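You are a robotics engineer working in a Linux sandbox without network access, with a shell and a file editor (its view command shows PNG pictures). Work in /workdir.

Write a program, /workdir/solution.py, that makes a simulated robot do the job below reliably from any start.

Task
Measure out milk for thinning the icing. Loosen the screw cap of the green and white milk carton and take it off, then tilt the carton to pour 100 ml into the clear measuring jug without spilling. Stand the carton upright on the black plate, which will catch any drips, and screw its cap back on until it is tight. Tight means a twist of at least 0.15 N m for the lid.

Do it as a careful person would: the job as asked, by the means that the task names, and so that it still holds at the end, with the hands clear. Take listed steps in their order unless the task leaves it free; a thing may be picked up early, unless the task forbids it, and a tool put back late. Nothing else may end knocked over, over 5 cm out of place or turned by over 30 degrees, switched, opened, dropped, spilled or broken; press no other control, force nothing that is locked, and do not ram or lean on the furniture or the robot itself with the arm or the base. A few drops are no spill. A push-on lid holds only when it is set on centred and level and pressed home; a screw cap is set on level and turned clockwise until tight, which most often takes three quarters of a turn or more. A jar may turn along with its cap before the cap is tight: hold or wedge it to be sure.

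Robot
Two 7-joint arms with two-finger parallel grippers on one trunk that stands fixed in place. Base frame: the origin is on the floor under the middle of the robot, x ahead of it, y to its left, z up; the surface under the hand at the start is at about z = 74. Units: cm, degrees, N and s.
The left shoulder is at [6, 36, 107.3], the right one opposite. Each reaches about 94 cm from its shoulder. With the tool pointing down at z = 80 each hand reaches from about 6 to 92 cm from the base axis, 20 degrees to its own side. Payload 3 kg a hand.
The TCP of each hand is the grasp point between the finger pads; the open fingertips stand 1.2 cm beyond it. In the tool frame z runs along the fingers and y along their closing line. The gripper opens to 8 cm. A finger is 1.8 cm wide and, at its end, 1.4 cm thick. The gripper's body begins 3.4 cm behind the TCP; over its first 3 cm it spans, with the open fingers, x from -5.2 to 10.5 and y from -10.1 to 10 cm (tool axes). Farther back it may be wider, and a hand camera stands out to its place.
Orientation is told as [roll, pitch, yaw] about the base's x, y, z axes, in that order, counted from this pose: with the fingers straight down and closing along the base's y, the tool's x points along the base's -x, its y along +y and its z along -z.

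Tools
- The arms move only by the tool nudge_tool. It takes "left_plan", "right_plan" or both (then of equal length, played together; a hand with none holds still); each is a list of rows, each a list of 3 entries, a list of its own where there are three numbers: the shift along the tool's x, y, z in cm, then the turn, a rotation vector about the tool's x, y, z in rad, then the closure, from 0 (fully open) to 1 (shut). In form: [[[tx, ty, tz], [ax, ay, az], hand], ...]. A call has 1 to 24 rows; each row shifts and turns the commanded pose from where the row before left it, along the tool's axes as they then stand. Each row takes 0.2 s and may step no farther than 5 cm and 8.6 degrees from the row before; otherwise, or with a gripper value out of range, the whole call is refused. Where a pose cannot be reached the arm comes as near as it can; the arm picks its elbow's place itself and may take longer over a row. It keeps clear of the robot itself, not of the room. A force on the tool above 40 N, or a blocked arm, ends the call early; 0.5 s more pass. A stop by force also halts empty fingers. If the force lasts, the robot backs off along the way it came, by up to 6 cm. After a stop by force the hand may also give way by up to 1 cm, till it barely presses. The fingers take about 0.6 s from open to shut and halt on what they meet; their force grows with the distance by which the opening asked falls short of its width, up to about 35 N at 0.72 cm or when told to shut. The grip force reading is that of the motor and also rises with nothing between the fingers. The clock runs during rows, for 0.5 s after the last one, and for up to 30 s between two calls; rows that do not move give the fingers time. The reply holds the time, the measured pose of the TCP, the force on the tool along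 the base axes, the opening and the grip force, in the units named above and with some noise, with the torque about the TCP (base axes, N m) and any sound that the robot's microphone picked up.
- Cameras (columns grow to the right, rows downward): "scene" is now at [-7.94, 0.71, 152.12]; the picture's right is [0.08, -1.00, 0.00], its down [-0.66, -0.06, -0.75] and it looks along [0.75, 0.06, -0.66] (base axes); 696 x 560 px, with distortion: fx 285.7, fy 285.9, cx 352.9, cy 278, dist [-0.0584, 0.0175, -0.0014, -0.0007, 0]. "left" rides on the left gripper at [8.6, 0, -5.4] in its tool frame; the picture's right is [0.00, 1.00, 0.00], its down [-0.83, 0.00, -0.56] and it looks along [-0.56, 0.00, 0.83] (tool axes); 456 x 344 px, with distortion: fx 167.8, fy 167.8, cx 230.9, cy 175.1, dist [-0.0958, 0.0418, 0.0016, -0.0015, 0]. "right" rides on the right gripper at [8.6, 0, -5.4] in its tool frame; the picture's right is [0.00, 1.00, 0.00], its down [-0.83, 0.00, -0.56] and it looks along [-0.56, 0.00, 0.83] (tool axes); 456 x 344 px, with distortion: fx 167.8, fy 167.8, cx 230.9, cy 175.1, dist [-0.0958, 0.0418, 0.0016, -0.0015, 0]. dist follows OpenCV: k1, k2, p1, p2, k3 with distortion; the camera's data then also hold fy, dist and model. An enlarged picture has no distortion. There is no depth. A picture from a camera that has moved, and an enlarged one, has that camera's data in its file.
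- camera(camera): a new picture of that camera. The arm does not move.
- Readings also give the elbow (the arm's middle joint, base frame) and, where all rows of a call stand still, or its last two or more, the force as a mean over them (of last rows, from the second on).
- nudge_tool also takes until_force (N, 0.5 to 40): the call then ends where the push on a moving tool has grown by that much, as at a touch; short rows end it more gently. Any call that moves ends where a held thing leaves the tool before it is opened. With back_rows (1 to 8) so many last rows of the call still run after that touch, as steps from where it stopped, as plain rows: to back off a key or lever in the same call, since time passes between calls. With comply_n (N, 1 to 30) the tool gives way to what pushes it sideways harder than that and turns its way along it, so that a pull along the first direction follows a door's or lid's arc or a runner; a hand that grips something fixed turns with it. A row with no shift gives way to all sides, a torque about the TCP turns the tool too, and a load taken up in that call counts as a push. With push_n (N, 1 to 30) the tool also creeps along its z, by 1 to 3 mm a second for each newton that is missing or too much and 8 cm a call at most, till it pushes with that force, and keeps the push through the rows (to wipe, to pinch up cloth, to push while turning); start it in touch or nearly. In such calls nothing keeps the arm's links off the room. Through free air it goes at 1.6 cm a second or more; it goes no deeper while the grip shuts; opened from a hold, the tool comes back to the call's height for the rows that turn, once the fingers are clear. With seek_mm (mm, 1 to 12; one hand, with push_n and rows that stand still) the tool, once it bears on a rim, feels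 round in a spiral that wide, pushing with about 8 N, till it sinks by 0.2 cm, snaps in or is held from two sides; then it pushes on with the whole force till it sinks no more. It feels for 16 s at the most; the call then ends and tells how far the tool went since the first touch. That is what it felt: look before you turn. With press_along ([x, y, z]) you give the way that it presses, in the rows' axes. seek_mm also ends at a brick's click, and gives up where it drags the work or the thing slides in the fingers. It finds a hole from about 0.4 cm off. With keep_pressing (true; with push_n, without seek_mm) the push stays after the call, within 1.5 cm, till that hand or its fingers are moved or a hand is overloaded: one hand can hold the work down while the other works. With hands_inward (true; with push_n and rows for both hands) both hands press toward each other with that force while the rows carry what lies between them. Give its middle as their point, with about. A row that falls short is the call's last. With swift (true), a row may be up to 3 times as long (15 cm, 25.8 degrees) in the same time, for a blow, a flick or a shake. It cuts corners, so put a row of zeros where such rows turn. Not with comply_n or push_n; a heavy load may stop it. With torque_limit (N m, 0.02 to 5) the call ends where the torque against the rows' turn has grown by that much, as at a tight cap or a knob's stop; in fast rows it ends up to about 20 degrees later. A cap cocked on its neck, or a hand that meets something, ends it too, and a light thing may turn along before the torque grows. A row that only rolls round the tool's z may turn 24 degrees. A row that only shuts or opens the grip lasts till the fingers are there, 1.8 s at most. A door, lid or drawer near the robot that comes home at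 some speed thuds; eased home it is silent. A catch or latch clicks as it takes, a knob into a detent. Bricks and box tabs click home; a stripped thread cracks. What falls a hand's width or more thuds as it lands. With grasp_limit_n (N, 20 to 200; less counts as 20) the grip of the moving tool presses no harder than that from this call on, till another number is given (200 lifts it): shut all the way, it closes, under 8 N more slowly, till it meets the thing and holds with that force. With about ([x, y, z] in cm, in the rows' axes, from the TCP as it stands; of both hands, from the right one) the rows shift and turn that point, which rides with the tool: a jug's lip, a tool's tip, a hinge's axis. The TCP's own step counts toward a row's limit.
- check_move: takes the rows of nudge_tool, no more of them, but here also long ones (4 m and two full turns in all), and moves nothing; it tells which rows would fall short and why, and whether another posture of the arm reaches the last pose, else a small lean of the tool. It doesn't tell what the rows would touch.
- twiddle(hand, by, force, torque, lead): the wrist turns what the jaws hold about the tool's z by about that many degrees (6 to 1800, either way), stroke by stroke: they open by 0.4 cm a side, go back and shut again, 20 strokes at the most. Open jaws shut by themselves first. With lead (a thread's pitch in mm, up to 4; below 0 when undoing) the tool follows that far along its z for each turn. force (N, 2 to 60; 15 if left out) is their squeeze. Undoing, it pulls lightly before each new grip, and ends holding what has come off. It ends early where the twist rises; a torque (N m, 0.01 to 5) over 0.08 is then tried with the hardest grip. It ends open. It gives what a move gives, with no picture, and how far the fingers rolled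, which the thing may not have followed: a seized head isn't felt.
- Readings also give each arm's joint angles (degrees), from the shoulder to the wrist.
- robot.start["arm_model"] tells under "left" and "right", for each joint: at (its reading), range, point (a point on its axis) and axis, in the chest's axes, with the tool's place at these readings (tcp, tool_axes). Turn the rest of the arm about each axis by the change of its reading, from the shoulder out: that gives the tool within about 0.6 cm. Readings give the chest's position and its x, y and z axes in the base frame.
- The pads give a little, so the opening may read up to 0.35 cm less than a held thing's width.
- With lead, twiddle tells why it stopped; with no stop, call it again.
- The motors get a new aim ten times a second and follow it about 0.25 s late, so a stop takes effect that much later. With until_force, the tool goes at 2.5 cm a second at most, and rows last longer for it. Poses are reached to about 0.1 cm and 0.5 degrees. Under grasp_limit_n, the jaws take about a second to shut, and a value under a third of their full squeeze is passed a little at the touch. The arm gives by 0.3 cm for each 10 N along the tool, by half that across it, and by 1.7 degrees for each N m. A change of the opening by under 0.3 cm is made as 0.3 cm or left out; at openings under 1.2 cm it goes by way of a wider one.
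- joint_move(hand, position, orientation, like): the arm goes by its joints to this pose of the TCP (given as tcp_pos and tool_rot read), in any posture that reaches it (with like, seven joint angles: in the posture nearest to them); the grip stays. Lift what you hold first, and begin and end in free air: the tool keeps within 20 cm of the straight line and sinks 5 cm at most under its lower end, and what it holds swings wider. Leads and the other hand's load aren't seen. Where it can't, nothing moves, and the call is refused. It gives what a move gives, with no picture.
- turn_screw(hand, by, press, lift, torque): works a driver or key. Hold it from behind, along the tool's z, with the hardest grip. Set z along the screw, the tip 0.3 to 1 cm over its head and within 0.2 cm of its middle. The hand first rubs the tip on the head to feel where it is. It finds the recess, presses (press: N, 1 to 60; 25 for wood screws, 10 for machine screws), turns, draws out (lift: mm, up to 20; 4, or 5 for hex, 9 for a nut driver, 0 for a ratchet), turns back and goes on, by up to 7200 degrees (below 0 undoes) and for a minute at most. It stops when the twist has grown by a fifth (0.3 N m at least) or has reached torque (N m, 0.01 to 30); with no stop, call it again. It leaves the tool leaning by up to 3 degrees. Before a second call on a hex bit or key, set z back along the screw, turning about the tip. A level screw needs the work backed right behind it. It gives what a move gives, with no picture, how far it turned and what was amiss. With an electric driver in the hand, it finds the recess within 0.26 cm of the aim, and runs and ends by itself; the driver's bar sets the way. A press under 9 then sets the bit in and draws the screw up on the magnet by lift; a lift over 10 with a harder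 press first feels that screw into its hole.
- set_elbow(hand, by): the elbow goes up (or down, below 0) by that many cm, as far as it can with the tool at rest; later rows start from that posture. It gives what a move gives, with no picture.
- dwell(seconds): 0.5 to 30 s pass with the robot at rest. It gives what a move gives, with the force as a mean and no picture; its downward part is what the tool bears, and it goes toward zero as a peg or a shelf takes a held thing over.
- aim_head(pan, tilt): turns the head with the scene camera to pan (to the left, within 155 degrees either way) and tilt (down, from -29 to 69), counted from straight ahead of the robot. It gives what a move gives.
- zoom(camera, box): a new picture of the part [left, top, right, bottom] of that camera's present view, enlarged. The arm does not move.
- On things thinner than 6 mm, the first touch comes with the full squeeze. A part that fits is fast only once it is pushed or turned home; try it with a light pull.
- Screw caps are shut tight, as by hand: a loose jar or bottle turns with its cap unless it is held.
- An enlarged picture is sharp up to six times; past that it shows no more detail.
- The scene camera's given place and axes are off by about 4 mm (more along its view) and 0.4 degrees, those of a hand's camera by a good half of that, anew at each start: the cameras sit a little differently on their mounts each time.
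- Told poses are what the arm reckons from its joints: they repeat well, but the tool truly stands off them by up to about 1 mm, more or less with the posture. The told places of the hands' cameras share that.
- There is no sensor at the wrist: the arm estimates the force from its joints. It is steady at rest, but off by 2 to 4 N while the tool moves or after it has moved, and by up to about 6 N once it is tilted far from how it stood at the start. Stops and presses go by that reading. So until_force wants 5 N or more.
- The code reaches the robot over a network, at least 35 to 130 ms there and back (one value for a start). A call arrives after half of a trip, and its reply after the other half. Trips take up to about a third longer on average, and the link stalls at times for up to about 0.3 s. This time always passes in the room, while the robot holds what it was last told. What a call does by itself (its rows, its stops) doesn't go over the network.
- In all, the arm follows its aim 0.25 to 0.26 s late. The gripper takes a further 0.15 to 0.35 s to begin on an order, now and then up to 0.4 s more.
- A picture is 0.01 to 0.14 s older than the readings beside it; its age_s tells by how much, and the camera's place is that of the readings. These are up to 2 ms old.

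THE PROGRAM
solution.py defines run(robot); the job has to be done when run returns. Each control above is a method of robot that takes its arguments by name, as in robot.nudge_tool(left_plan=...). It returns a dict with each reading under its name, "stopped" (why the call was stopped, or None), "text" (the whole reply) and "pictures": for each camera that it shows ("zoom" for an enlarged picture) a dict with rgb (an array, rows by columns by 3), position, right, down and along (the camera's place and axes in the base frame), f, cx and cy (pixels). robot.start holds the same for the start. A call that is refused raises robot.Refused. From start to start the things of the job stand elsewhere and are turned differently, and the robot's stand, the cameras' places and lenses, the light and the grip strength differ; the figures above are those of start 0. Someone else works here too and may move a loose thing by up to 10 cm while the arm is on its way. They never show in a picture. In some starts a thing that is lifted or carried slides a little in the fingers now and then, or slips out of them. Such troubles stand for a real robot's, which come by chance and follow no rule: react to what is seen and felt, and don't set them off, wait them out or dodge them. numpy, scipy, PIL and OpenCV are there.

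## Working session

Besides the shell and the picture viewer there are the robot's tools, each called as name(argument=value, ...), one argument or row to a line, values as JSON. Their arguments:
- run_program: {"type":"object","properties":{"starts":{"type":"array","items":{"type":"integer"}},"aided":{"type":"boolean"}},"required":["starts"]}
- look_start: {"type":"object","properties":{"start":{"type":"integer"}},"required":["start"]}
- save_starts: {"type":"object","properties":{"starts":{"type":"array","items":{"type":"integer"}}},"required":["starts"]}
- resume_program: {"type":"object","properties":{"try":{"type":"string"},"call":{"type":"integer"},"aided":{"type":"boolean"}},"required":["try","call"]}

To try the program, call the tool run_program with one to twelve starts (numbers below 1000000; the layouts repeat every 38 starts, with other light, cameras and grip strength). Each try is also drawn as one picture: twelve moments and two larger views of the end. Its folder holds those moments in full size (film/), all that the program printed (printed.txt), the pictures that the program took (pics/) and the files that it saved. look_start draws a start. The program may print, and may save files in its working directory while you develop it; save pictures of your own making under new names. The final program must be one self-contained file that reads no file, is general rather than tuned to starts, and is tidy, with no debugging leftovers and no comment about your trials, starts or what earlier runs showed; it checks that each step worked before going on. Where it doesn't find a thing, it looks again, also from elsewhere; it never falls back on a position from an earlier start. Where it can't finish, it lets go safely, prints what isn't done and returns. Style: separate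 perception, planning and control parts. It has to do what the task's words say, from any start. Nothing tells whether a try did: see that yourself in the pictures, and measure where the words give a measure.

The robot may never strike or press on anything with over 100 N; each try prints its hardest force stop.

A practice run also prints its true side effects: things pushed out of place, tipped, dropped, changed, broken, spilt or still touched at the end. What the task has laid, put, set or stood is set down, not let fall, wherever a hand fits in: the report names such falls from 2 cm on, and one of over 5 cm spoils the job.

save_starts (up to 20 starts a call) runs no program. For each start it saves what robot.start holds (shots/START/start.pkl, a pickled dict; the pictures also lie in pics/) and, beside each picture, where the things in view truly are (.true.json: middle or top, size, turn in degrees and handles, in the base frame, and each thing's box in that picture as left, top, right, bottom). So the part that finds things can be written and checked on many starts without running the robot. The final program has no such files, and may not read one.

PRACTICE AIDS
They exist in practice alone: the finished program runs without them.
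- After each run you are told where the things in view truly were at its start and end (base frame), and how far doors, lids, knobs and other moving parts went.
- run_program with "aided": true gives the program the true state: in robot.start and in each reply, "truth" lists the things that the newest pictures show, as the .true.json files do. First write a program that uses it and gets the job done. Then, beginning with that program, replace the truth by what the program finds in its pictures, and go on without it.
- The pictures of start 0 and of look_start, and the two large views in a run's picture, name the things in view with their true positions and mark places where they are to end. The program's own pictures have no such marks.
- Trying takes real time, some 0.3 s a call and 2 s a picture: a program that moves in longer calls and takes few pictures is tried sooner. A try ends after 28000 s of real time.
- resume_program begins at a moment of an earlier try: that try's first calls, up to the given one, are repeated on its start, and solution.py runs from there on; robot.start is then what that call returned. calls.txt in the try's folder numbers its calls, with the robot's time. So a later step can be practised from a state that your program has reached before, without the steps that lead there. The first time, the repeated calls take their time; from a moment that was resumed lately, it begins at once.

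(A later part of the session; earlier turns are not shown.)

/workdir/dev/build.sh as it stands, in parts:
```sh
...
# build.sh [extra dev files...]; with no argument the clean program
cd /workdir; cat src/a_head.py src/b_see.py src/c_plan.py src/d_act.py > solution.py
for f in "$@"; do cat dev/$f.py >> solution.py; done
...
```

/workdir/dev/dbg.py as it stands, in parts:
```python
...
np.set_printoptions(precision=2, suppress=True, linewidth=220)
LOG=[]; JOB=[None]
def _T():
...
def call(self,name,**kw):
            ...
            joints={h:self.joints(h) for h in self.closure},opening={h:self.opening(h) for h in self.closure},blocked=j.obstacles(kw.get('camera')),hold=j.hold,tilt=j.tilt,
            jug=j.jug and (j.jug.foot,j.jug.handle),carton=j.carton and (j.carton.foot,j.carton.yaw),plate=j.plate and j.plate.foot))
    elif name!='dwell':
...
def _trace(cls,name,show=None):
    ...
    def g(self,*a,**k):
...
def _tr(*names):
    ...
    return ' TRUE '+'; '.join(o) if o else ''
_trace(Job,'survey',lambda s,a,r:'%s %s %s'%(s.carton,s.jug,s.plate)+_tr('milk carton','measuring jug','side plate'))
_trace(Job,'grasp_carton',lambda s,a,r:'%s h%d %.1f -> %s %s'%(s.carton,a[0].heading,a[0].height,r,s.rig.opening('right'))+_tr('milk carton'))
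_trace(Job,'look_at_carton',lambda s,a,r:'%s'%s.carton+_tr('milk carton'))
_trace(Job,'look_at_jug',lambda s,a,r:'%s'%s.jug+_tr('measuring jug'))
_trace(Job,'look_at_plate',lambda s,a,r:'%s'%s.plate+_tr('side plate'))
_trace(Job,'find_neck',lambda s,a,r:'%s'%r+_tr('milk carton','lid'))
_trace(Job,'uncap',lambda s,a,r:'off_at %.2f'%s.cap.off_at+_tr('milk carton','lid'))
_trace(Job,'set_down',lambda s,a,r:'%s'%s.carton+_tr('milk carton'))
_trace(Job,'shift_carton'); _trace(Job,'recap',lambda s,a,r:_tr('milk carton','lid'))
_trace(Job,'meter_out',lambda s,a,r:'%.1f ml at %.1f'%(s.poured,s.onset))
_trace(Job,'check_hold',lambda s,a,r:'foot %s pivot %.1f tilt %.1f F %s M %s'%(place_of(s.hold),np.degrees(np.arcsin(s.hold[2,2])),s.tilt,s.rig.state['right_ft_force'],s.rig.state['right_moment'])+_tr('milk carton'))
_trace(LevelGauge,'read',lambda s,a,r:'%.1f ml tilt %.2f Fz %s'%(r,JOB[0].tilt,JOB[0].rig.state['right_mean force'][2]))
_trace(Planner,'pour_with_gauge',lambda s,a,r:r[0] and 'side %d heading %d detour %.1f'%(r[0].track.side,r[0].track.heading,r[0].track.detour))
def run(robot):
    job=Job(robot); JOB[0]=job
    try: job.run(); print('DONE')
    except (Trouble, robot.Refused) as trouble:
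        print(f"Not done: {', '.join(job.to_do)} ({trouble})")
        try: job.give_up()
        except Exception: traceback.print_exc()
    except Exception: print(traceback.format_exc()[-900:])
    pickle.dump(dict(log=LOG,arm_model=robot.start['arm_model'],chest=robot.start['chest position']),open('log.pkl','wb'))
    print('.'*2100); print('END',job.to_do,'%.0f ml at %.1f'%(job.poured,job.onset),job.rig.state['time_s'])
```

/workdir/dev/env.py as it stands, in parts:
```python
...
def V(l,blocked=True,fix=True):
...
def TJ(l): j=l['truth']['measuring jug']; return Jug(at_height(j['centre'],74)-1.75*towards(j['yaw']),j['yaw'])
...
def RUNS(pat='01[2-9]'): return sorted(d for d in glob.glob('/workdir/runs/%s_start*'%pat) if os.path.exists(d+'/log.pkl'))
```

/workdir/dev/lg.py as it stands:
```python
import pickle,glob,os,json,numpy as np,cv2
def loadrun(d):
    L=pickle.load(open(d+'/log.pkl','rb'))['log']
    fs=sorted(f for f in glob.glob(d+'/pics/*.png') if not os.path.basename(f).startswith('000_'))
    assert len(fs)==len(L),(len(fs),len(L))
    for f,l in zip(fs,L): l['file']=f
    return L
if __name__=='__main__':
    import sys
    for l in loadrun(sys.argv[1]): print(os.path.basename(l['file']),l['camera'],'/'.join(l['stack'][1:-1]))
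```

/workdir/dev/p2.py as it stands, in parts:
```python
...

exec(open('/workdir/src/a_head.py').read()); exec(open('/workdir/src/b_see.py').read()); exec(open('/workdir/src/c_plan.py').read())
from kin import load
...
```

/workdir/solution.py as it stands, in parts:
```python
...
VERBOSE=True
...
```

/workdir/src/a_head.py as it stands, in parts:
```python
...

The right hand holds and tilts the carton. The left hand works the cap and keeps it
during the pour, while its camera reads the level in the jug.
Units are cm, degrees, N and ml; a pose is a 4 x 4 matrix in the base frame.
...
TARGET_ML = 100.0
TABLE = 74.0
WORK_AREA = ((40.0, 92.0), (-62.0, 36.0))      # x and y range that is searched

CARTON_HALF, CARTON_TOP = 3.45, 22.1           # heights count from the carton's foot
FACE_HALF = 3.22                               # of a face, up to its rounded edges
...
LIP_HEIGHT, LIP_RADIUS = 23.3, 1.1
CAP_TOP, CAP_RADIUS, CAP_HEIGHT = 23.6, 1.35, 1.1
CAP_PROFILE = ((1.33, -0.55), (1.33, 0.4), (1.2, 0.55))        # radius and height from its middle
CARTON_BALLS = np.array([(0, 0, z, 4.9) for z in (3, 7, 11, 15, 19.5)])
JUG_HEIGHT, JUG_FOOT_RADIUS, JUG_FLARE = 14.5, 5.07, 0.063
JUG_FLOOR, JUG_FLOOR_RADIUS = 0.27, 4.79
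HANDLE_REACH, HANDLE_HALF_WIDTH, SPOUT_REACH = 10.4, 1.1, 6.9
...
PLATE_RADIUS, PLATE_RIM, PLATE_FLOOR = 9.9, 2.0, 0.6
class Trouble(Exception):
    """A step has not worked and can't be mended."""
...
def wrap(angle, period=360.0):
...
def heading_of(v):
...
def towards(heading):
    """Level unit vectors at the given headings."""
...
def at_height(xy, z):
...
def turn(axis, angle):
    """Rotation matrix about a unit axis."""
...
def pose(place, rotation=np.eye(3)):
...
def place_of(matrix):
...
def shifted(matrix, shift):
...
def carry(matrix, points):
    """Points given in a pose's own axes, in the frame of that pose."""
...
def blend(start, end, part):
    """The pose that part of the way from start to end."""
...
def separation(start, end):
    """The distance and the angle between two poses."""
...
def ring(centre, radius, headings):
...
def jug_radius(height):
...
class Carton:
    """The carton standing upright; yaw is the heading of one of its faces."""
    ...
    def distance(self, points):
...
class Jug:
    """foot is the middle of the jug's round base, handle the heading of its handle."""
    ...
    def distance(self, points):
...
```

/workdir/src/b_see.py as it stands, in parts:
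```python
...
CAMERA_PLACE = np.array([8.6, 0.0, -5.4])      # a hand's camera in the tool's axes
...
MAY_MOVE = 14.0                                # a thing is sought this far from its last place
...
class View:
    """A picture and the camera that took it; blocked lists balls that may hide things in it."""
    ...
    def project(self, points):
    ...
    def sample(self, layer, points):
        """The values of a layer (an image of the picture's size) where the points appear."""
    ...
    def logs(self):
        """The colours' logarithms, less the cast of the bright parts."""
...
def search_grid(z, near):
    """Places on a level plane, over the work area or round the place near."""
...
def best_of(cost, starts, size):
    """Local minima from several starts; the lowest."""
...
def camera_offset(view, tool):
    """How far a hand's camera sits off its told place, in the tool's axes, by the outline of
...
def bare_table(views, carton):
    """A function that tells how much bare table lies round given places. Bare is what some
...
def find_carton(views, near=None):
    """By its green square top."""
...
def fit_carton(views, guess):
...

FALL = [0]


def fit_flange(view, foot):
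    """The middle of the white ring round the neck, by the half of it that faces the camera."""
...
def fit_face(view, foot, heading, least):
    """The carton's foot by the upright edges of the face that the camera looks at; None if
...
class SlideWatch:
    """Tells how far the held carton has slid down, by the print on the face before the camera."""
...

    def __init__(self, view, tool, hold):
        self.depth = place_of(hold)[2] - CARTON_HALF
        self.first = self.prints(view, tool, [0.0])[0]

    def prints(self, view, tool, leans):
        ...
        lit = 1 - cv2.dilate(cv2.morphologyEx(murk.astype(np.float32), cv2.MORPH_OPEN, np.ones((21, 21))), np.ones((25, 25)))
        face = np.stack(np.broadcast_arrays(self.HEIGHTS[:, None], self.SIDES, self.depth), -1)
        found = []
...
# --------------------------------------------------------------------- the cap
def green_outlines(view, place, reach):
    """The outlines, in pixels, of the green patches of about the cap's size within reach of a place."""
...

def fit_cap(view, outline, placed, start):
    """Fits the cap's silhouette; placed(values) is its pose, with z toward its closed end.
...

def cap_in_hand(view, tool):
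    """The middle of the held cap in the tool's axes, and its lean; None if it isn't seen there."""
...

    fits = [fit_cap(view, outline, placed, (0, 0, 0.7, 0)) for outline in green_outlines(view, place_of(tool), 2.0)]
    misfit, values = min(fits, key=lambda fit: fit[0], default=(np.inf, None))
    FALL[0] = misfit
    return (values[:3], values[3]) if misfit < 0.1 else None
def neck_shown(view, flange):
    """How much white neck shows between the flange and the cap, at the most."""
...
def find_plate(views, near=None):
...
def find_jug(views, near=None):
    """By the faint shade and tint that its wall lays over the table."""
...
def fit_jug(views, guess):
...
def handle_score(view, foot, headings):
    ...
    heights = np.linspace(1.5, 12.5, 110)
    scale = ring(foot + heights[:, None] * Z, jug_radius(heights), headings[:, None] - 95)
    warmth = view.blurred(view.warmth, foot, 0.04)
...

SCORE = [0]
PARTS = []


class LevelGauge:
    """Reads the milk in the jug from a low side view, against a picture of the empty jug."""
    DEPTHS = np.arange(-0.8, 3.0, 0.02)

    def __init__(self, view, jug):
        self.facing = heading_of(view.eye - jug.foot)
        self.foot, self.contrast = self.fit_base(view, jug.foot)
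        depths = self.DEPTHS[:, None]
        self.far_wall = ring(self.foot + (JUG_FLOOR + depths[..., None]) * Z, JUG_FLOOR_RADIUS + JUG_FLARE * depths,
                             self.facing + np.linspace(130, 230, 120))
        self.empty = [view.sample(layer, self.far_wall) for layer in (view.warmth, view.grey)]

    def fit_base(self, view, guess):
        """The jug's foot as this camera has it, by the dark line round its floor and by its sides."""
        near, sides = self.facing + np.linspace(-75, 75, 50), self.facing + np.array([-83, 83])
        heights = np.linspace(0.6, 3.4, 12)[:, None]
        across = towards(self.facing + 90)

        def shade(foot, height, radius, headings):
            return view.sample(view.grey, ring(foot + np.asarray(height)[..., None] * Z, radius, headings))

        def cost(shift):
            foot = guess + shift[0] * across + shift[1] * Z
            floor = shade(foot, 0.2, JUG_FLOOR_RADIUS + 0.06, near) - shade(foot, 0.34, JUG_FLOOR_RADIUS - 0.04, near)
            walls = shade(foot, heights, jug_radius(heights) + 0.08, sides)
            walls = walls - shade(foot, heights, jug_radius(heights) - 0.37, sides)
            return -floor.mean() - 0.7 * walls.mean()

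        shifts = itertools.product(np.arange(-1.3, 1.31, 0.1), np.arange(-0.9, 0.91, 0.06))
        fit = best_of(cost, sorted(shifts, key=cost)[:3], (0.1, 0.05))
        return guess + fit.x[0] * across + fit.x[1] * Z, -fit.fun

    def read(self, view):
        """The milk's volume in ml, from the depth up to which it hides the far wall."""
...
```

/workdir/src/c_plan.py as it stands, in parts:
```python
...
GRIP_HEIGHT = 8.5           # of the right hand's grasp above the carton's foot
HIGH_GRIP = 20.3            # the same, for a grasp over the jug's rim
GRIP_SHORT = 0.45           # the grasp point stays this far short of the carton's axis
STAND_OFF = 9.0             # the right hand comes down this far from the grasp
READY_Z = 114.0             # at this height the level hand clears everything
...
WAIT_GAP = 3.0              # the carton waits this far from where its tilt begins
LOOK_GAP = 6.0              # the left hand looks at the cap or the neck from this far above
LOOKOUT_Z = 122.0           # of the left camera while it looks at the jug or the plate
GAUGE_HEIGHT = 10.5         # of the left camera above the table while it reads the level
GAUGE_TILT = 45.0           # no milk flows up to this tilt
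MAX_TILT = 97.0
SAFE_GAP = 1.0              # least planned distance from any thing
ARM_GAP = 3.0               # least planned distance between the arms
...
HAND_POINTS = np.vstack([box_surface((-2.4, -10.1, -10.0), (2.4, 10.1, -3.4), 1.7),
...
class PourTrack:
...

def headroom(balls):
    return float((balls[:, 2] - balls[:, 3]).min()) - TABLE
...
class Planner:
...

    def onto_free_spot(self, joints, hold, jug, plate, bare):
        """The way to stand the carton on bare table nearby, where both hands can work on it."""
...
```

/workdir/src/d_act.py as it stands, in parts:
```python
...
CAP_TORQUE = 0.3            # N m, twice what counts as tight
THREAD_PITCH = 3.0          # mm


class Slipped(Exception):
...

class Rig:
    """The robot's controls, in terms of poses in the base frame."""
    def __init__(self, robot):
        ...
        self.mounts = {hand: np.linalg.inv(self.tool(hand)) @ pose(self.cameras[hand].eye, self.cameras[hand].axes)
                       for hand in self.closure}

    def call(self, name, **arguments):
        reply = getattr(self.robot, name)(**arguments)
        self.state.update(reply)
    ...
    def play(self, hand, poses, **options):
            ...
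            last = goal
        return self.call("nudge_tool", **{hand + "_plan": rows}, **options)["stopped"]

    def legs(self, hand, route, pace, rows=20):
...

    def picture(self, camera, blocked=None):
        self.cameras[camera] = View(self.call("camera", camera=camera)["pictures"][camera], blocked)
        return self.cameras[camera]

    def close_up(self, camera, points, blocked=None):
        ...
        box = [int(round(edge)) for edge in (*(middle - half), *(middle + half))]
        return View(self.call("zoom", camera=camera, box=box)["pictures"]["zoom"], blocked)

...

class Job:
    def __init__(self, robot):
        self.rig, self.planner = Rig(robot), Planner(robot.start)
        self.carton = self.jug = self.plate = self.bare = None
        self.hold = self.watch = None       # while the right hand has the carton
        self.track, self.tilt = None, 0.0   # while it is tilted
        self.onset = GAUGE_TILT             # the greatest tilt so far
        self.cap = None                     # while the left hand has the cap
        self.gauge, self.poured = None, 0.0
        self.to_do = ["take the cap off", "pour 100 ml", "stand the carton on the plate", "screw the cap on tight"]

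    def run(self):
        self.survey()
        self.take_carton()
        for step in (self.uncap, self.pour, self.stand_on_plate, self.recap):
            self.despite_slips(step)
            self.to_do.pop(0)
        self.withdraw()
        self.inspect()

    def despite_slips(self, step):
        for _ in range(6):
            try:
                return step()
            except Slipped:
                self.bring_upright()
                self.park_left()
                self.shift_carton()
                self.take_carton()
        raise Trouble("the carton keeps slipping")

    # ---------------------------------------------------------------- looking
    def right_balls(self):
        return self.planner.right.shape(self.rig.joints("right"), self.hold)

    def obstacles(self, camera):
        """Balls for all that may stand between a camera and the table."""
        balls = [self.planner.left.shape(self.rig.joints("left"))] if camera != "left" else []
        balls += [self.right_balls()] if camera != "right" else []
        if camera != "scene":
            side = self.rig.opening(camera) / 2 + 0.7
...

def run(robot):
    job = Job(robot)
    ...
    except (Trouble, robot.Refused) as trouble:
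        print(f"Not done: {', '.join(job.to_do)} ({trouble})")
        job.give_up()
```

```bash
cd /workdir; python3 - <<'EOF'
import re
s=open('src/b_see.py').read()
s=s.replace("headings[:, None] - 95)","headings[:, None] - 85)")
s=s.replace("\n\nFALL = [0]\n","").replace("SCORE = [0]\nPARTS = []\n\n\n","")
s=re.sub(r"^( +(FALL\[|SCORE\[|PARTS\.).*)$",r"\1  # DBG",s,flags=re.M)
s=s.lstrip('\n')
s="FALL, SCORE, PARTS = [0], [0], []  # DBG\n"+s
old=s[s.index("class LevelGauge:"):s.index("    def read(self, view):")]
new='''class LevelGauge:
    """Reads the milk in the jug from a low side view, against a picture from before the pour."""
    DEPTHS = np.arange(-0.8, 3.0, 0.02)

    def __init__(self, view, jug):
        self.facing = heading_of(view.eye - jug.foot)
        ways = np.array([towards(self.facing + 90), Z])

        def cost(shift):
            return -self.base_contrast(view, jug.foot + shift @ ways)

        shifts = np.array(list(itertools.product(np.arange(-1.5, 1.51, 0.1), np.arange(-0.7, 1.11, 0.06))))
        fit = best_of(cost, sorted(shifts, key=cost)[:3], (0.1, 0.05))
        self.foot, self.contrast = jug.foot + fit.x @ ways, -fit.fun      # the foot as this camera has it
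        depths = self.DEPTHS[:, None]
        self.far_wall = ring(self.foot + (JUG_FLOOR + depths[..., None]) * Z, JUG_FLOOR_RADIUS + JUG_FLARE * depths,
                             self.facing + np.linspace(130, 230, 120))
        self.empty = [view.sample(layer, self.far_wall) for layer in (view.warmth, view.grey)]

    def base_contrast(self, view, foot):
        """How well the dark line round the jug's floor and its two sides show for a jug at foot."""
        def shade(height, radius, headings):
            return view.sample(view.grey, ring(foot + np.asarray(height)[..., None] * Z, radius, self.facing + headings))

        near, sides, heights = np.linspace(-75, 75, 50), np.array([-83, 83]), np.linspace(0.6, 3.4, 12)[:, None]
        floor = shade(0.2, JUG_FLOOR_RADIUS + 0.06, near) - shade(0.34, JUG_FLOOR_RADIUS - 0.04, near)
        walls = shade(heights, jug_radius(heights) + 0.08, sides) - shade(heights, jug_radius(heights) - 0.37, sides)
        return float(floor.mean() + 0.7 * walls.mean())

'''
open('src/b_see.py','w').write(s.replace(old,new))
EOF
cat > dev/g8.py <<'EOF'
from env import *
for d in RUNS(sys.argv[1] if len(sys.argv)>1 else '01[2-9]'):
    L=loadrun(d); K=[l for l in L if 'level_view' in l['stack']]
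    if not K: continue
    J=TJ(K[0]); v=V(K[0]); g=LevelGauge(v,J)
    print(d[-8:],'%.2f'%g.contrast,' '.join('%.2f'%g.base_contrast(V(l),g.foot) for l in K[5::5]),'| moved',
      ' '.join('%.2f'%LevelGauge(v,Jug(J.foot+turn(Z,g.facing)@np.r_[s,0],0)).contrast for s in ((2,0),(4,0),(-4,0),(8,0),(-8,0),(0,3),(0,6))))
EOF
python3 dev/g8.py; tail -12 src/b_see.py
```

```text
2_start5 0.57 0.56 0.56 0.56 0.56 0.32 -0.29 -0.31 -0.34 -0.35 | moved 0.43 0.32 0.26 0.13 0.20 0.02 0.05
3_start0 0.66 0.62 0.62 0.62 0.23 -0.49 -0.52 -0.53 -0.53 0.24 0.19 0.17 0.18 0.17 0.17 | moved 0.45 0.20 0.17 0.12 0.21 0.03 0.02
3_start1 0.65 0.63 0.63 0.63 0.62 0.63 0.13 -0.37 -0.32 -0.42 -0.43 0.29 0.25 0.21 0.25 | moved 0.52 0.36 0.20 0.18 0.21 0.03 0.07
_start10 0.51 0.50 0.50 0.50 0.48 -0.28 -0.29 -0.29 -0.28 | moved 0.39 0.31 0.22 0.14 0.14 0.03 0.02
_start18 0.57 0.54 0.54 0.54 0.54 0.53 -0.28 -0.33 -0.34 | moved 0.54 0.21 0.36 0.30 0.30 0.03 0.01
_start20 0.60 0.59 0.59 0.58 0.58 0.58 -0.27 -0.29 -0.32 -0.35 | moved 0.44 0.35 0.30 0.18 0.19 0.03 0.07
_start29 0.64 0.62 0.62 0.62 0.62 0.62 -0.41 -0.43 -0.45 -0.47 | moved 0.47 0.35 0.30 0.13 0.12 0.04 0.05
3_start3 0.56 0.53 0.53 0.53 0.53 0.53 -0.38 -0.42 -0.43 | moved 0.37 0.35 0.30 0.19 0.15 0.02 0.02
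_start33 0.69 0.66 0.66 0.67 0.66 -0.20 -0.18 -0.24 | moved 0.53 0.38 0.23 0.23 0.24 0.02 0.02
3_start7 0.66 0.64 0.64 0.62 -0.26 -0.35 -0.36 | moved 0.46 0.21 0.35 0.16 0.21 0.03 0.09
3_start9 0.61 0.59 0.59 0.59 -0.31 -0.32 -0.33 -0.35 | moved 0.45 0.33 0.25 0.32 0.15 0.03 0.02

    def read(self, view):
        """The milk's volume in ml, from the depth up to which it hides the far wall."""
        warmer, brighter = (view.sample(layer, self.far_wall) - empty
                            for layer, empty in zip((view.warmth, view.grey), self.empty))
        milk = np.where(brighter - np.median(brighter) > 0.4, 0.025, np.clip(warmer, -0.07, 0.07)).mean(1)
        broad, fine = (-gaussian_filter1d(milk, width, order=1) * 2.5 * width for width in (11, 4))
        level = self.DEPTHS[broad.argmax()]
        if broad.max() < 0.008:
            return 0.0
        depth = max(0.0, self.DEPTHS[np.where(np.abs(self.DEPTHS - level) < 0.15, fine, -1).argmax()] - 0.02)
        return float(np.pi * depth * (JUG_FLOOR_RADIUS + JUG_FLARE * depth / 2) ** 2)
```

```bash
cd /workdir; python3 - <<'EOF'
s=open('src/b_see.py').read()
old=s[s.index("def green_outlines("):s.index("def fit_cap(")]
new='''def green_outlines(view):
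    """The outlines, in pixels, of the solid green patches."""
    mask = (view.logs[..., 1] - view.logs[..., ::2].max(2) > 0.17).astype(np.uint8)
    outlines = cv2.findContours(mask, cv2.RETR_EXTERNAL, cv2.CHAIN_APPROX_NONE)[0]
    return [outline[:, 0].astype(float) for outline in outlines
            if cv2.contourArea(outline) > max(30, 0.8 * cv2.contourArea(cv2.convexHull(outline)))]


def cap_sized(view, outline, place):
    """Whether an outline is about where and as large as the cap would show at that place."""
    scale = view.focal[0] / ((place - view.eye) @ view.axes[:, 2])
    off = np.linalg.norm(outline.mean(0) - view.project(place))
    return 0 <= off < 2 * scale and 1.8 * scale < np.ptp(outline, axis=0).max() < 4.5 * scale


'''
s=s.replace(old,new)
s=s.replace('''    fits = [fit_cap(view, outline, placed, (0, 0, 0.7, 0)) for outline in green_outlines(view, place_of(tool), 2.0)]
''','''    fits = [fit_cap(view, outline, placed, (0, 0, 0.7, 0))
            for outline in green_outlines(view) if cap_sized(view, outline, place_of(tool))]
''')
s=s.replace('''def cap_in_hand(''','''def find_caps(view, near, ground):
    """The poses of what looks like the cap, lying flat or on its edge, the likeliest first.
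    ground(place) is the height of what it would lie on."""
    def flat(values):
        return pose(at_height(values, ground(values) + CAP_HEIGHT / 2))

    def on_edge(values):
        return pose(at_height(values, ground(values) + CAP_RADIUS), turn(Z, values[2]) @ turn(Y, 90))

    grid, found = search_grid(TABLE + CAP_HEIGHT / 2, near).reshape(-1, 3), []
    pixels = view.project(grid)
    for outline in green_outlines(view):
        place = grid[np.linalg.norm(pixels - outline.mean(0), axis=1).argmin()]
        if cap_sized(view, outline, place):
            tries = [(flat, place[:2], 0.0)] + [(on_edge, np.r_[place[:2], heading], 0.015) for heading in range(0, 360, 60)]
            fits = [(*fit_cap(view, outline, placed, start), placed, doubt) for placed, start, doubt in tries]
            misfit, values, placed, _ = min(fits, key=lambda fit: fit[0] + fit[3])
            found.append((misfit, placed(values)))
    FALL[:] = [round(fit[0], 3) for fit in found] or [0]  # DBG
    return [cap for misfit, cap in sorted(found, key=lambda fit: fit[0]) if misfit < 0.17]


def cap_in_hand(''')
s=s.replace('''    def __init__(self, view, tool, hold):
        self.depth = place_of(hold)[2] - CARTON_HALF
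''','''    def __init__(self, view, tool, hold):
        self.hold = hold
''').replace("self.SIDES, self.depth), -1)","self.SIDES, self.hold[2, 3] - CARTON_HALF), -1)")
open('src/b_see.py','w').write(s)

s=open('src/c_plan.py').read()
s=s.replace('''GAUGE_HEIGHT =''','''PICK_HEIGHT = 0.7           # of the left hand's grasp point above the middle of the lying cap
GAUGE_HEIGHT =''',1)
old=s[s.index("    def onto_free_spot("):]
new='''    def onto_free_spot(self, joints, hold, jug, plate, room):
        """The way to stand the carton on bare table nearby, where both hands can work on it."""
        now = place_of(self.right.forward(joints)[0] @ hold)
        spots = np.array([(x, y, TABLE) for x in np.arange(44, 72, 1.5) for y in np.arange(-24, 22, 1.5)])
        spots = spots[(room(spots) > 5.2) & (jug.distance(spots + 8 * Z) > 10)]
        spots = spots[np.linalg.norm((spots - self.left.shoulder)[:, :2], axis=1) < 72]
        for spot in spread(spots, np.linalg.norm(spots - now, axis=1), 3.5)[:16]:
            for way in self.set_downs(joints, hold, spot, [jug, plate], np.r_[-70:-10:10, 20:110:10]):
                if self.working_grasps(Carton(spot, way.heading), jug, plate):
                    return way
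        return None

    def working_grasps(self, carton, jug, plate):
        """The low grasps with the wrist turned over, as pouring needs, that let the left hand at the cap."""
        return [grasp for grasp in self.grasps(carton, [jug, plate], GRIP_HEIGHT)
                if grasp.holding[4] < -20 and self.arms_apart(carton.foot, grasp.holding) >= ARM_GAP]

    def choose_grasp(self, carton, jug, plate, to_pour, to_plate):
        """A grasp for the rest of the job and True; else one to shift the carton first and False."""
        hold, best = hold_at(GRIP_HEIGHT), (-np.inf, None)
        for grasp in self.working_grasps(carton, jug, plate)[:4]:
            if not to_pour:
                if not to_plate or self.onto_plate(grasp.holding, hold, plate, jug) is not None:
                    return grasp, True
                continue
            pour = self.pour_with_gauge(grasp.holding, hold, jug, plate)[0]
            if pour is not None and self.onto_plate(pour.waiting, hold, plate, jug) is not None:
                best = max(best, (pour.merit + grasp.merit / 2, grasp), key=lambda option: option[0])
                if pour.track.detour == 0:
                    break
        if best[1] is not None:
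            return best[1], True
        for height in (GRIP_HEIGHT, HIGH_GRIP):
            for grasp in self.grasps(carton, [jug, plate], height):
                return grasp, False
        return None, False

    def down_to(self, left_joints, cap, things, right_balls, yaws=None):
        """The left hand's way, over the things and straight down, to its grasp of a cap lying at
        that place; None if there is none from which the camera sees the cap."""
        start, best = self.left.forward(left_joints)[0], (-np.inf, None)
        level = max(start[2, 3], TABLE + CAP_TOP + LOOK_GAP)
        for yaw in self.left_bearing(cap) + np.arange(-120, 121, 30) if yaws is None else yaws:
            goal = pose(cap + PICK_HEIGHT * Z, down_hand(yaw))
            sight = np.linspace(cap + Z, carry(goal, CAMERA_PLACE) + LOOK_GAP * Z, 8)
            if min(thing.distance(np.vstack([carry(goal, HAND_POINTS), sight])).min() for thing in things) < 2 * SAFE_GAP:
                continue
            route = [raised_to(start, level), raised_to(goal, level), goal]
            postures = self.left.follow(left_joints, route)
            if postures is not None:
                apart = gap_between(self.left.sweep(postures[:0:-2]), right_balls)
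                gap = gap_to(things, self.left.sweep(postures[:0:-2], fine=True))
                if apart >= ARM_GAP and gap >= SAFE_GAP:
                    merit = min(apart, 8) / 4 + min(gap, 4) + min(self.left.freedom(postures[-1]), 30) / 10 - len(postures) / 10
                    best = max(best, (merit, route), key=lambda option: option[0])
        return best[1]

    def to_cap_spot(self, left_joints, right_joints, hold, carton, jug, plate, room):
        """The left hand's way to stand the cap on bare table, if it can be where the hand also
        gets at it once the carton is held on the plate."""
        spots = np.array([(x, y, TABLE) for x in np.arange(44, 80, 1.0) for y in np.arange(-20, 35, 1.0)])
        spots = spots[(room(spots) > 3.5) & (carton.distance(spots + Z) > 4.5) & (jug.distance(spots + 8 * Z) > 9)]
        costs = np.linalg.norm(spots - carton.foot, axis=1) / 8 - np.minimum(room(spots), 6)
        spots = spread(spots + CAP_HEIGHT / 2 * Z, costs, 4.0)[:30]
        now = ([carton, jug], self.right.shape(right_joints))
        later = None if hold is None else self.onto_plate(right_joints, hold, plate, jug)
        if later is not None:
            stood = Carton(place_of(later.route[-1] @ hold), later.heading)
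            for spot in spots:
                route = self.down_to(left_joints, spot, *now)
                if route and self.down_to(self.parked_joints, spot, [stood, jug], self.right.shape(later.postures[-1])):
                    return route
        return next(filter(None, (self.down_to(left_joints, spot, *now) for spot in spots)), None)

    def swing_gap(self, start, end, things):
        """How far the right arm stays from the things when it goes by its joints."""
        return gap_to(things, self.right.sweep(np.linspace(start, end, 12)))

    def parking_gap(self, left_joints, right_balls):
        """How far the left arm stays from the right one when it parks by its joints."""
        return gap_between(self.left.sweep(np.linspace(left_joints, self.parked_joints, 12)), right_balls)


'''
s=s.replace(old,new)
s=s.replace('''def headroom(balls):''','''def spread(spots, costs, apart):
    """The spots, the cheapest first, less those near to a cheaper one."""
    kept = []
    for spot in spots[np.argsort(costs)]:
        if all(np.linalg.norm(spot - other) >= apart for other in kept):
            kept.append(spot)
    return kept


def headroom(balls):''')
open('src/c_plan.py','w').write(s)

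s=open('src/d_act.py').read()
s=s.replace('''THREAD_PITCH = 3.0          # mm
''','''THREAD_PITCH = 3.0          # mm
CAP_CLOSURE = 0.38          # leaves the left fingers about a centimetre from either side of the cap
''')
s=s.replace('''class Rig:''','''class Dropped(Trouble):
    """The cap has fallen out of the left hand."""


class Rig:''')
s=s.replace('''                       for hand in self.closure}

''','''                       for hand in self.closure}
        self.offsets = {hand: camera_offset(self.cameras[hand], self.tool(hand)) for hand in self.closure}

''',1)
s=s.replace('''        return self.call("nudge_tool", **{hand + "_plan": rows}, **options)["stopped"]
''','''        stop = self.call("nudge_tool", **{hand + "_plan": rows}, **options)["stopped"]
        if hand == "left" and self.closure[hand] == 1.0 and ("left the tool" in (stop or "") or self.opening(hand) < 0.8):
            raise Dropped("the cap fell")
        return stop
''')
s=s.replace('''    def picture(self, camera, blocked=None):
        self.cameras[camera] = View(self.call("camera", camera=camera)["pictures"][camera], blocked)
''','''    def view_of(self, camera, picture, blocked):
        view = View(picture, blocked)
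        if camera in self.offsets:
            view.eye += self.tool(camera)[:3, :3] @ self.offsets[camera]
        return view

    def picture(self, camera, blocked=None):
        self.cameras[camera] = self.view_of(camera, self.call("camera", camera=camera)["pictures"][camera], blocked)
''')
s=s.replace('''        return View(self.call("zoom", camera=camera, box=box)["pictures"]["zoom"], blocked)''','''        return self.view_of(camera, self.call("zoom", camera=camera, box=box)["pictures"]["zoom"], blocked)''')
s=s[:s.index("class Job:")]+'''class Job:
    def __init__(self, robot):
        self.rig, self.planner = Rig(robot), Planner(robot.start)
        self.carton = self.jug = self.plate = self.bare = None
        self.hold = self.watch = None       # while the right hand has the carton
        self.misses = 0                     # approaches in a row that did not find the carton's face
        self.track, self.tilt = None, 0.0   # while the carton is tilted
        self.onset = GAUGE_TILT             # the greatest tilt so far
        self.gauge, self.poured = None, 0.0
        self.cap = None                     # the cap's pose while it lies on the table
        self.to_do = {self.uncap: "take the cap off", self.pour: "pour 100 ml",
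                      self.stand_on_plate: "stand the carton on the plate", self.recap: "screw the cap on tight"}

    def run(self):
        self.survey()
        for step in list(self.to_do):
            self.with_carton_held(step)
        for _ in range(3):
            self.withdraw()
            if self.stands_on_plate():
                return
            self.to_do[self.stand_on_plate] = "stand the carton on the plate"
            self.with_carton_held(self.stand_on_plate)
        raise Trouble("the carton does not stay on the plate")

    def with_carton_held(self, step):
        for _ in range(6):
            try:
                if self.hold is None:
                    self.take_carton()
                step()
                del self.to_do[step]
                return
            except Slipped:
                self.let_go()
        raise Trouble("the carton keeps slipping")

    # ---------------------------------------------------------------- looking
    def right_balls(self):
        return self.planner.right.shape(self.rig.joints("right"), self.hold)

    def obstacles(self, camera):
        """Balls for all that may stand between a camera and the table."""
        balls = [self.planner.left.shape(self.rig.joints("left"))] if camera != "left" else []
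        balls += [self.right_balls()] if camera != "right" else []
        if camera != "scene":
            side = self.rig.opening(camera) / 2 + 0.7
            fingers = np.array([(0, y, z) for y in (-side, side) for z in (0.4, -1.2, -2.8)])
            balls.append(np.c_[carry(self.rig.tool(camera), fingers), np.full(len(fingers), 1.7)])
        return np.vstack(balls)

    def close_up(self, camera, points):
        return self.rig.close_up(camera, points, self.obstacles(camera))

    def ground(self, place):
        """The height of what a thing at that place stands on."""
        on_plate = np.linalg.norm(place[:2] - self.plate.foot[:2]) < PLATE_RADIUS - 1
        return TABLE + PLATE_FLOOR * on_plate

    def room(self, places):
        """How much free table lies round each of the places."""
        gaps = [self.bare(places), self.jug.distance(places + 8 * Z), self.plate.distance(places + Z)]
        if self.cap is not None:
            gaps.append(np.linalg.norm(places - place_of(self.cap), axis=1) - 3 * CAP_RADIUS)
        return np.min(gaps, axis=0)

    def survey(self):
        """Finds the carton, the jug and the plate, looking from other places if need be."""
        self.rig.call("aim_head", pan=-8.0, tilt=45.0)
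        for shift in ((0, 0, 0), (9, 5, 4), (-4, -8, 6)):
            for hand, goal in SURVEY_POSES.items():
                self.rise(hand)
                self.rig.move(hand, [shifted(goal, shift)])
            self.rig.picture("scene")
            views = [self.close_up("scene", WORK_CORNERS)]
            views += [self.rig.picture(hand, self.obstacles(hand)) for hand in SURVEY_POSES]
            carton = find_carton(views)
            if carton is None:
                continue
            for view in views:
                view.blocked = np.vstack([view.blocked, carton.balls()])
            plate, jug = find_plate(views), find_jug(views)
            if plate is None or jug is None:
                continue
            details = [self.close_up(camera, around(jug.foot, HANDLE_REACH + 2, 0, JUG_HEIGHT))
                       for camera in ("scene", "left", "right")]
            for view in details:
                view.blocked = np.vstack([view.blocked, carton.balls()])
            jug = fit_jug(details, jug)
            if jug is not None:
                self.jug, self.plate, self.bare = jug, plate, bare_table(views, carton)
                self.carton = Carton(at_height(carton.foot, self.ground(carton.foot)), carton.yaw)
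                return
        raise Trouble("the carton, the jug and the plate were not all found")

    def look_again(self, thing, radius, height, find, fit):
        """The jug or the plate, as the scene camera has it or else the left one from above."""
        outline, round_it = around(thing.foot, radius, 0, height), around(thing.foot, radius + 12, 0, height)
        found = find([self.close_up("scene", round_it)], thing.foot)
        if found is not None and np.linalg.norm(found.foot - thing.foot) < 1.8:
            return thing
        for attempt in range(4):
            self.park_left()
            routes = self.planner.lookouts(self.rig.joints("left"), outline, self.right_balls())
            if attempt >= len(routes):
                break
            self.rig.move("left", routes[attempt])
            found = find([self.close_up("left", round_it)], thing.foot)
            if found is not None:
                outline = around(found.foot, radius + 2, 0, height)
                found = fit([self.close_up(camera, outline) for camera in ("left", "scene")], found)
            if found is not None:
                return thing if np.linalg.norm(found.foot - thing.foot) < 1.2 else found
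        return None

    def look_at_jug(self):
        return self.look_again(self.jug, HANDLE_REACH, JUG_HEIGHT, find_jug, fit_jug)

    def look_at_plate(self):
        return self.look_again(self.plate, PLATE_RADIUS, PLATE_RIM, find_plate, fit_plate)

    def rise(self, hand):
        start = self.rig.tool(hand)
        if start[2, 3] < READY_Z - 0.5:
            self.rig.move(hand, [raised_to(start, READY_Z)])

    def park_left(self):
        """Out of the way, and in the posture that the plans start from."""
        rig, planner = self.rig, self.planner
        if np.abs(rig.joints("left") - planner.parked_joints).max() < 10:
            return
        self.rise("left")
        if planner.parking_gap(rig.joints("left"), self.right_balls()) < ARM_GAP:
            start = rig.tool("left")
            rig.move("left", [pose(place_of(blend(start, LEFT_PARK, 0.5)), start[:3, :3])])
        rig.swing("left", LEFT_PARK, planner.parked_joints)

    def unwind_left(self):
        """Turns the left hand about its fingers to the middle of its last joint's range."""
        start, by = self.rig.tool("left"), -20.0 - self.rig.joints("left")[6]
        if abs(by) > 45:
            self.rig.move("left", [start @ pose(np.zeros(3), turn(Z, -by * part)) for part in (0.5, 1)])

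    # ------------------------------------------------------------- the carton
    def take_carton(self):
        """Ends with a low grasp of the standing carton from which the rest of the job can be done."""
        self.park_left()
        for _ in range(10):
            needs = [step in self.to_do for step in (self.pour, self.stand_on_plate)]
            grasp, final = self.planner.choose_grasp(self.carton, self.jug, self.plate, *needs)
            if grasp is None:
                raise Trouble("no grasp of the carton is in reach")
            if self.grasp_carton(grasp):
                if final or not any(needs):
                    return
                self.shift_carton()
        raise Trouble("the carton could not be gripped")

    def grasp_carton(self, grasp):
        """False, with the hand up and clear, if the carton wasn't where the plan had it."""
        rig, planned, heading = self.rig, self.carton, grasp.heading
        ready = raised_to(grasp_pose(planned.foot, heading, grasp.height, STAND_OFF), READY_Z)
        if np.abs(rig.joints("right") - grasp.ready).max() > 12:
            clear = self.planner.swing_gap(rig.joints("right"), grasp.ready, [planned, self.jug]) > 4
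            if not clear:
                rig.move("right", [shifted(rig.tool("right"), 8 * Z)])
            rig.swing("right", ready if clear else shifted(ready, 10 * Z), grasp.ready)
        for z in (READY_Z, planned.foot[2] + CAP_TOP + LOOK_GAP):
            rig.move("right", [raised_to(grasp_pose(self.carton.foot, heading, grasp.height, STAND_OFF), z)])
            seen = self.look_at_carton()
            heading = grasp.heading + wrap(self.carton.yaw - grasp.heading, 90)
            if not seen or np.linalg.norm(self.carton.foot - planned.foot) > 1.2 or abs(heading - grasp.heading) > 6:
                self.rise("right")
                return False
        rig.move("right", [raised_to(grasp_pose(self.carton.foot, heading, grasp.height, STAND_OFF), z)])
        return self.close_in(heading, grasp.height, ((STAND_OFF, CAREFUL), (5.5, CREEP)))

    def close_in(self, heading, height, stages):
        """Grips the carton after a look at its face from each stand-off; else backs off and gives False."""
        rig, foot = self.rig, self.carton.foot
        for back, pace in stages:
            stop = rig.travel("right", [grasp_pose(foot, heading, height, back)], pace)
            foot = None if stop else fit_face(rig.picture("right"), foot, heading, max(0.5, 0.8 - 0.15 * self.misses))
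            if foot is None:
                self.misses += 1
                return self.back_off()
        self.carton, self.misses = Carton(foot, heading), 0
        route = [grasp_pose(foot, heading, height, back), grasp_pose(foot, heading, height)]
        if rig.travel("right", route, CREEP, until_force=8.0) or abs(rig.grip("right", 1.0) - 2 * CARTON_HALF) > 0.35:
            return self.back_off()
        self.hold = hold_at(height)
        self.watch = SlideWatch(rig.picture("right"), rig.tool("right"), self.hold)
        return True

    def look_at_carton(self):
        """From above, with the right camera; if it isn't in view there, by a new survey, and gives False."""
        rig = self.rig
        found = find_carton([rig.picture("right", self.obstacles("right"))], self.carton.foot)
        if found is not None:
            found = Carton(at_height(found.foot, self.ground(found.foot)), found.yaw)
            found = fit_carton([self.close_up("right", around(found.foot, 6.5, CARTON_TOP, CAP_TOP))], found)
        if found is None:
            self.clear_right()
            self.survey()
            self.park_left()
            return False
        self.carton = found
        return True

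    def clear_right(self):
        """Takes the empty right hand up and out of the way."""
        self.rig.move("right", [raised_to(self.rig.tool("right"), READY_Z + 6)])
        self.rig.swing("right", SURVEY_POSES["right"], (0, -20, 0, 125, 0, 80, 0))

    def back_off(self):
        """Opens the right hand and takes it back and up, away from the standing carton."""
        rig = self.rig
        rig.grip("right", 0.0)
        self.hold = self.watch = None
        tool = rig.tool("right")
        ahead = towards(heading_of(tool[:3, 2]))
        back = np.clip(STAND_OFF + GRIP_SHORT - (self.carton.foot - place_of(tool)) @ ahead, 0, STAND_OFF)
        clear = shifted(tool, -back * ahead)
        rig.move("right", [clear], CREEP)
        rig.move("right", [pose(at_height(place_of(clear), READY_Z), level_hand(heading_of(ahead)))])
        return False

    def check_hold(self, strict=True):
        """Measures how the carton sits in the fingers now."""
        rig = self.rig
        if abs(rig.opening("right") - 2 * CARTON_HALF) > 0.6:
            foot = place_of(rig.tool("right") @ self.hold)
            self.carton = Carton(at_height(foot, self.ground(foot)), self.carton.yaw)
            self.hold = self.watch = None
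            raise Slipped
        slide = self.watch and self.watch.slide(rig.picture("right"), rig.tool("right"))
        if slide is not None:
            self.hold = shifted(self.watch.hold, -slide * X)
        elif self.watch and self.track is None:       # it may have slid till it bears
            foot = place_of(rig.tool("right") @ self.hold)
            self.hold, self.watch = shifted(self.hold, -np.clip(foot[2] - self.ground(foot), 0, 6) * X), None
        if strict and (slide is None or slide > SLIDE_LIMIT):
            raise Slipped

    def carry_along(self, route, strict=True):
        """Carries the carton in short legs and looks after each how it sits."""
        for leg in self.rig.legs("right", route, CAREFUL, rows=7):
            stop = self.rig.play("right", leg)
            self.check_hold(strict)
            if stop or separation(self.rig.tool("right"), leg[-1])[0] > 1.5:
                raise Trouble(f"the carton did not get through: {stop or 'out of reach'}")

    def set_down(self, foot, heading):
        """Lowers the carton till it bears, and lets it settle between the opened fingers."""
        rig = self.rig
        goal = standing_pose(foot, heading, self.hold)
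        rig.move("right", [raised_to(goal, max(rig.tool("right")[2, 3], goal[2, 3]))], CREEP)
        lowest = shifted(goal, -(1.5 if self.watch else 7.5) * Z)
        for _ in range(3):
            if not rig.travel("right", [lowest], CREEP, until_force=7.0):
                raise Trouble("the carton met nothing to stand on")
            if rig.tool("right")[2, 3] < goal[2, 3] + 0.9:
                break
        rig.grip("right", 0.0)
        self.carton, self.hold, self.watch = Carton(foot, heading), None, None

    def shift_carton(self):
        """Stands the carton on a free spot and lets go of it."""
        way = self.planner.onto_free_spot(self.rig.joints("right"), self.hold, self.jug, self.plate, self.room)
        if way is None:
            raise Trouble("there is no free spot for the carton")
        foot = at_height(place_of(way.route[-1] @ self.hold), TABLE)
        self.carry_along(way.route[:-1], strict=self.watch is not None)
        self.set_down(foot, way.heading)
        self.back_off()

    def let_go(self):
        """Stands the carton where it is if it can stand there, else on a free spot, and leaves it."""
        self.bring_upright()
        self.park_left()
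        try:
            if self.hold is not None:
                self.check_hold(strict=False)
                held = self.rig.tool("right") @ self.hold
                foot = at_height(place_of(held), self.ground(place_of(held)))
                known = min(np.linalg.norm(foot - self.carton.foot) + 2, np.linalg.norm(foot - self.plate.foot)) < 3.5
                if not known and self.room(foot[None])[0] < 5.0:
                    self.watch = None
                    return self.shift_carton()
                self.set_down(foot, heading_of(held[:3, 0]))
        except Slipped:
            pass
        self.back_off()

    # ---------------------------------------------------------------- the cap
    def neck_view(self):
        view = self.rig.close_up("left", around(self.carton.foot, 5.5, CARTON_TOP, CAP_TOP))
        flange = fit_flange(view, self.carton.foot)
        if flange is None:
            raise Trouble("the carton's neck was not seen")
        return view, flange

    def find_neck(self, wrists):
        """Corrects the carton's place by its neck. That is seen from above with the hand turned
        two ways, which takes out the error in the camera's mount."""
        rig = self.rig
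        for _ in range(3):
            foot, equations, readings = self.carton.foot, [], []
            for wrist in wrists:
                goal = pose(foot + (CAP_TOP + LOOK_GAP) * Z, down_hand(self.planner.left_bearing(foot) + wrist))
                start = rig.tool("left")
                level = max(start[2, 3], goal[2, 3])
                rig.move("left", [raised_to(start, level), raised_to(goal, level), goal])
                equations.append(np.c_[np.eye(2), rig.tool("left")[:2, :2]])
                readings.append(self.neck_view()[1][:2])
            middle = np.linalg.lstsq(np.vstack(equations), np.concatenate(readings), rcond=None)[0][:2]
            self.carton = Carton(at_height(middle, foot[2]), self.carton.yaw)
            if np.linalg.norm(self.carton.foot - foot) < 1.0:
                return
        raise Trouble("the carton's neck was not found")

    def held_cap(self):
        """The cap's middle in the left hand's axes; None unless it sits level between the pads."""
        tool = self.rig.tool("left")
        seen = cap_in_hand(self.rig.close_up("left", carry(tool, around(np.zeros(3), 2.3, -0.8, 2.0))), tool)
        if seen is None or abs(seen[0][0]) > 0.45 or not 0.2 < seen[0][2] < 1.25 or abs(seen[1] - 2) > 6:
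            return None
        return seen[0]

    def unscrew(self, raised=0.0):
        """From above the cap: grips it, undoes it and lifts it. False, with the hand open, if that failed."""
        rig = self.rig
        over = rig.tool("left")
        over = pose(at_height(self.carton.foot, over[2, 3]), over[:3, :3])
        rig.move("left", [over, raised_to(over, self.carton.foot[2] + CAP_TOP + 0.1 + raised)], CREEP)
        if abs(rig.grip("left", 1.0) - 2 * CAP_RADIUS) < 0.35:
            for _ in range(3):
                if rig.call("twiddle", hand="left", by=-720.0, force=35.0, lead=-THREAD_PITCH)["stopped"]:
                    break
            if abs(rig.opening("left") - 2 * CAP_RADIUS) < 0.3:
                if not rig.travel("left", [raised_to(rig.tool("left"), over[2, 3])], CREEP, until_force=8.0):
                    self.unwind_left()
                    return True
        rig.grip("left", 0.0)
        rig.move("left", [raised_to(rig.tool("left"), over[2, 3])], CREEP)
        self.unwind_left()
        return False

    def uncap(self):
        for _ in range(4):
            self.find_neck((10, -90))
            try:
                shown = neck_shown(*self.neck_view())
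                if shown > NECK_BARE:
                    self.search_cap()
                elif self.unscrew(max(0.0, shown - NECK_SHUT)):
                    self.put_cap_down()
                else:
                    continue
            except Dropped:
                self.after_drop()
            if self.bare(place_of(self.cap)[None])[0] < 2.0:
                self.with_cap_held(self.put_cap_down)
            return
        raise Trouble("the cap did not come off")

    def put_cap_down(self):
        rig = self.rig
        route = self.planner.to_cap_spot(rig.joints("left"), rig.joints("right"), self.hold,
                                         self.carton, self.jug, self.plate, self.room)
        if route is None:
            raise Trouble("there is no free spot for the cap")
        rig.move("left", route[:-1] + [shifted(route[-1], 1.2 * Z)], CAREFUL)
        rig.travel("left", [shifted(route[-1], -0.6 * Z)], CREEP, until_force=6.0)
        rig.grip("left", CAP_CLOSURE)
        self.cap = pose(place_of(route[-1]) - PICK_HEIGHT * Z)
        rig.move("left", [shifted(route[-1], LOOK_GAP * Z)], CREEP)
        rig.grip("left", 0.0)
        if not self.look_at_cap():
            self.search_cap()
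        self.rise("left")

    def look_at_cap(self):
        """With the left camera, from close above."""
        place = place_of(self.cap)
        for radius in (4.0, MAY_MOVE):
            caps = find_caps(self.rig.close_up("left", around(place, radius, 0, 1)), place, self.ground)
            if caps:
                self.cap = caps[0]
                return True
        return False

    def search_cap(self):
        """Seeks the cap on the whole table, from the head and from several places of the left hand."""
        rig, wrong = self.rig, self.cap
        self.park_left()
        for attempt in range(5):
            if attempt:
                targets = around(self.carton.foot + 14 * towards(90.0 * attempt), 10.0, -self.carton.foot[2] + TABLE, 1)
                for route in self.planner.lookouts(rig.joints("left"), targets, self.right_balls())[:1]:
                    rig.move("left", route)
            view = rig.picture("left") if attempt else self.close_up("scene", WORK_CORNERS)
            caps = [cap for cap in find_caps(view, None, self.ground) if wrong is None or separation(cap, wrong)[0] > 2.5]
            self.park_left()
            if caps:
                self.cap = caps[0]
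                return
        raise Trouble("the cap was not found")

    def after_drop(self):
        self.rig.grip("left", 0.0)
        self.cap = None
        self.search_cap()

    def way_to_cap(self):
        """The left hand's way down to the cap; the right hand gives way if there is none."""
        rig = self.rig
        for _ in range(2):
            route = self.planner.down_to(rig.joints("left"), place_of(self.cap), [self.carton, self.jug],
                                         self.planner.right.shape(rig.joints("right")))
            if route is not None:
                return route
            self.park_left()
            if self.hold is not None:
                self.back_off()
            self.clear_right()
        raise Trouble("the cap lies out of reach")

    def pick_cap(self):
        """Ends with the cap in the left hand, higher than the carton."""
        rig = self.rig
        for _ in range(6):
            self.rise("left")
            route, expected = self.way_to_cap(), self.cap
            rig.move("left", route[:-1] + [shifted(route[-1], LOOK_GAP * Z)])
            if not self.look_at_cap():
                self.search_cap()
            elif separation(self.cap, expected)[0] < 1.2:
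                grasp = pose(place_of(self.cap) + PICK_HEIGHT * Z, route[-1][:3, :3])
                rig.closure["left"] = CAP_CLOSURE
                rig.move("left", [shifted(grasp, 2.5 * Z)], CAREFUL)
                rig.travel("left", [grasp], CREEP, until_force=6.0)
                if abs(rig.grip("left", 1.0) - 2 * CAP_RADIUS) < 0.3 and self.held_cap() is not None:
                    self.cap = None
                    rig.move("left", [raised_to(grasp, self.carton.foot[2] + CAP_TOP + LOOK_GAP)], CAREFUL)
                    self.unwind_left()
                    return
                rig.grip("left", 0.0)
        raise Trouble("the cap could not be picked up")

    def with_cap_held(self, step):
        for _ in range(5):
            try:
                if self.cap is not None:
                    self.pick_cap()
                if self.hold is None:
                    self.take_carton()
                step()
                return
            except Dropped:
                self.after_drop()
        raise Trouble("the cap keeps falling")

    def recap(self):
        for _ in range(5):
            self.with_cap_held(self.screw_on)
            if self.cap is None and self.rig.closure["left"] == 0.0:
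                return
        raise Trouble("the cap did not go on tight")

    def screw_on(self):
        """One attempt. It ends with the hand open over the tight cap, or else with the cap taken off again."""
        rig = self.rig
        self.find_neck((-80, 20))
        held, over = self.held_cap(), rig.tool("left")
        if held is None:
            return self.put_cap_down()
        seat = pose(self.carton.foot + (LIP_HEIGHT + CAP_HEIGHT / 2 + held[2]) * Z, over[:3, :3])
        rig.move("left", [shifted(seat, 1.0 * Z)], CREEP)
        rig.move("left", [shifted(seat, 0.4 * Z)], CREEP)
        rig.play("left", [rig.tool("left")] * 12, push_n=6.0)
        for _ in range(2):
            stop = rig.call("twiddle", hand="left", by=540.0, force=15.0, lead=THREAD_PITCH, torque=CAP_TORQUE)["stopped"]
            if stop:
                break
        rig.grip("left", 0.0)
        rig.move("left", [raised_to(rig.tool("left"), over[2, 3])], CREEP)
        shown = neck_shown(*self.neck_view())
        if shown < NECK_SHUT + 0.17 and "rose to the torque" in (stop or ""):
            return
        if shown > NECK_BARE:
            raise Dropped("the cap fell off the neck")
        if not self.unscrew(max(0.0, shown - NECK_SHUT)):
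            raise Trouble("the cap is stuck half way")

    # --------------------------------------------------------------- the pour
    def pour(self):
        rig = self.rig
        for _ in range(4):
            self.park_left()
            self.jug = self.look_at_jug() or self.jug
            pour, gauge_route = self.planner.pour_with_gauge(rig.joints("right"), self.hold, self.jug, self.plate)
            if pour is None:
                raise Slipped
            self.park_left()
            self.carry_along(pour.route)
            seen = find_jug([self.close_up("scene", around(self.jug.foot, HANDLE_REACH + 12, 0, JUG_HEIGHT))], self.jug.foot)
            if seen is not None and np.linalg.norm(seen.foot - self.jug.foot) > 2.5:
                continue
            rig.move("left", gauge_route)
            self.track = pour.track
            self.carry_along([self.track.pose_at(self.jug, self.hold, 0.0)])
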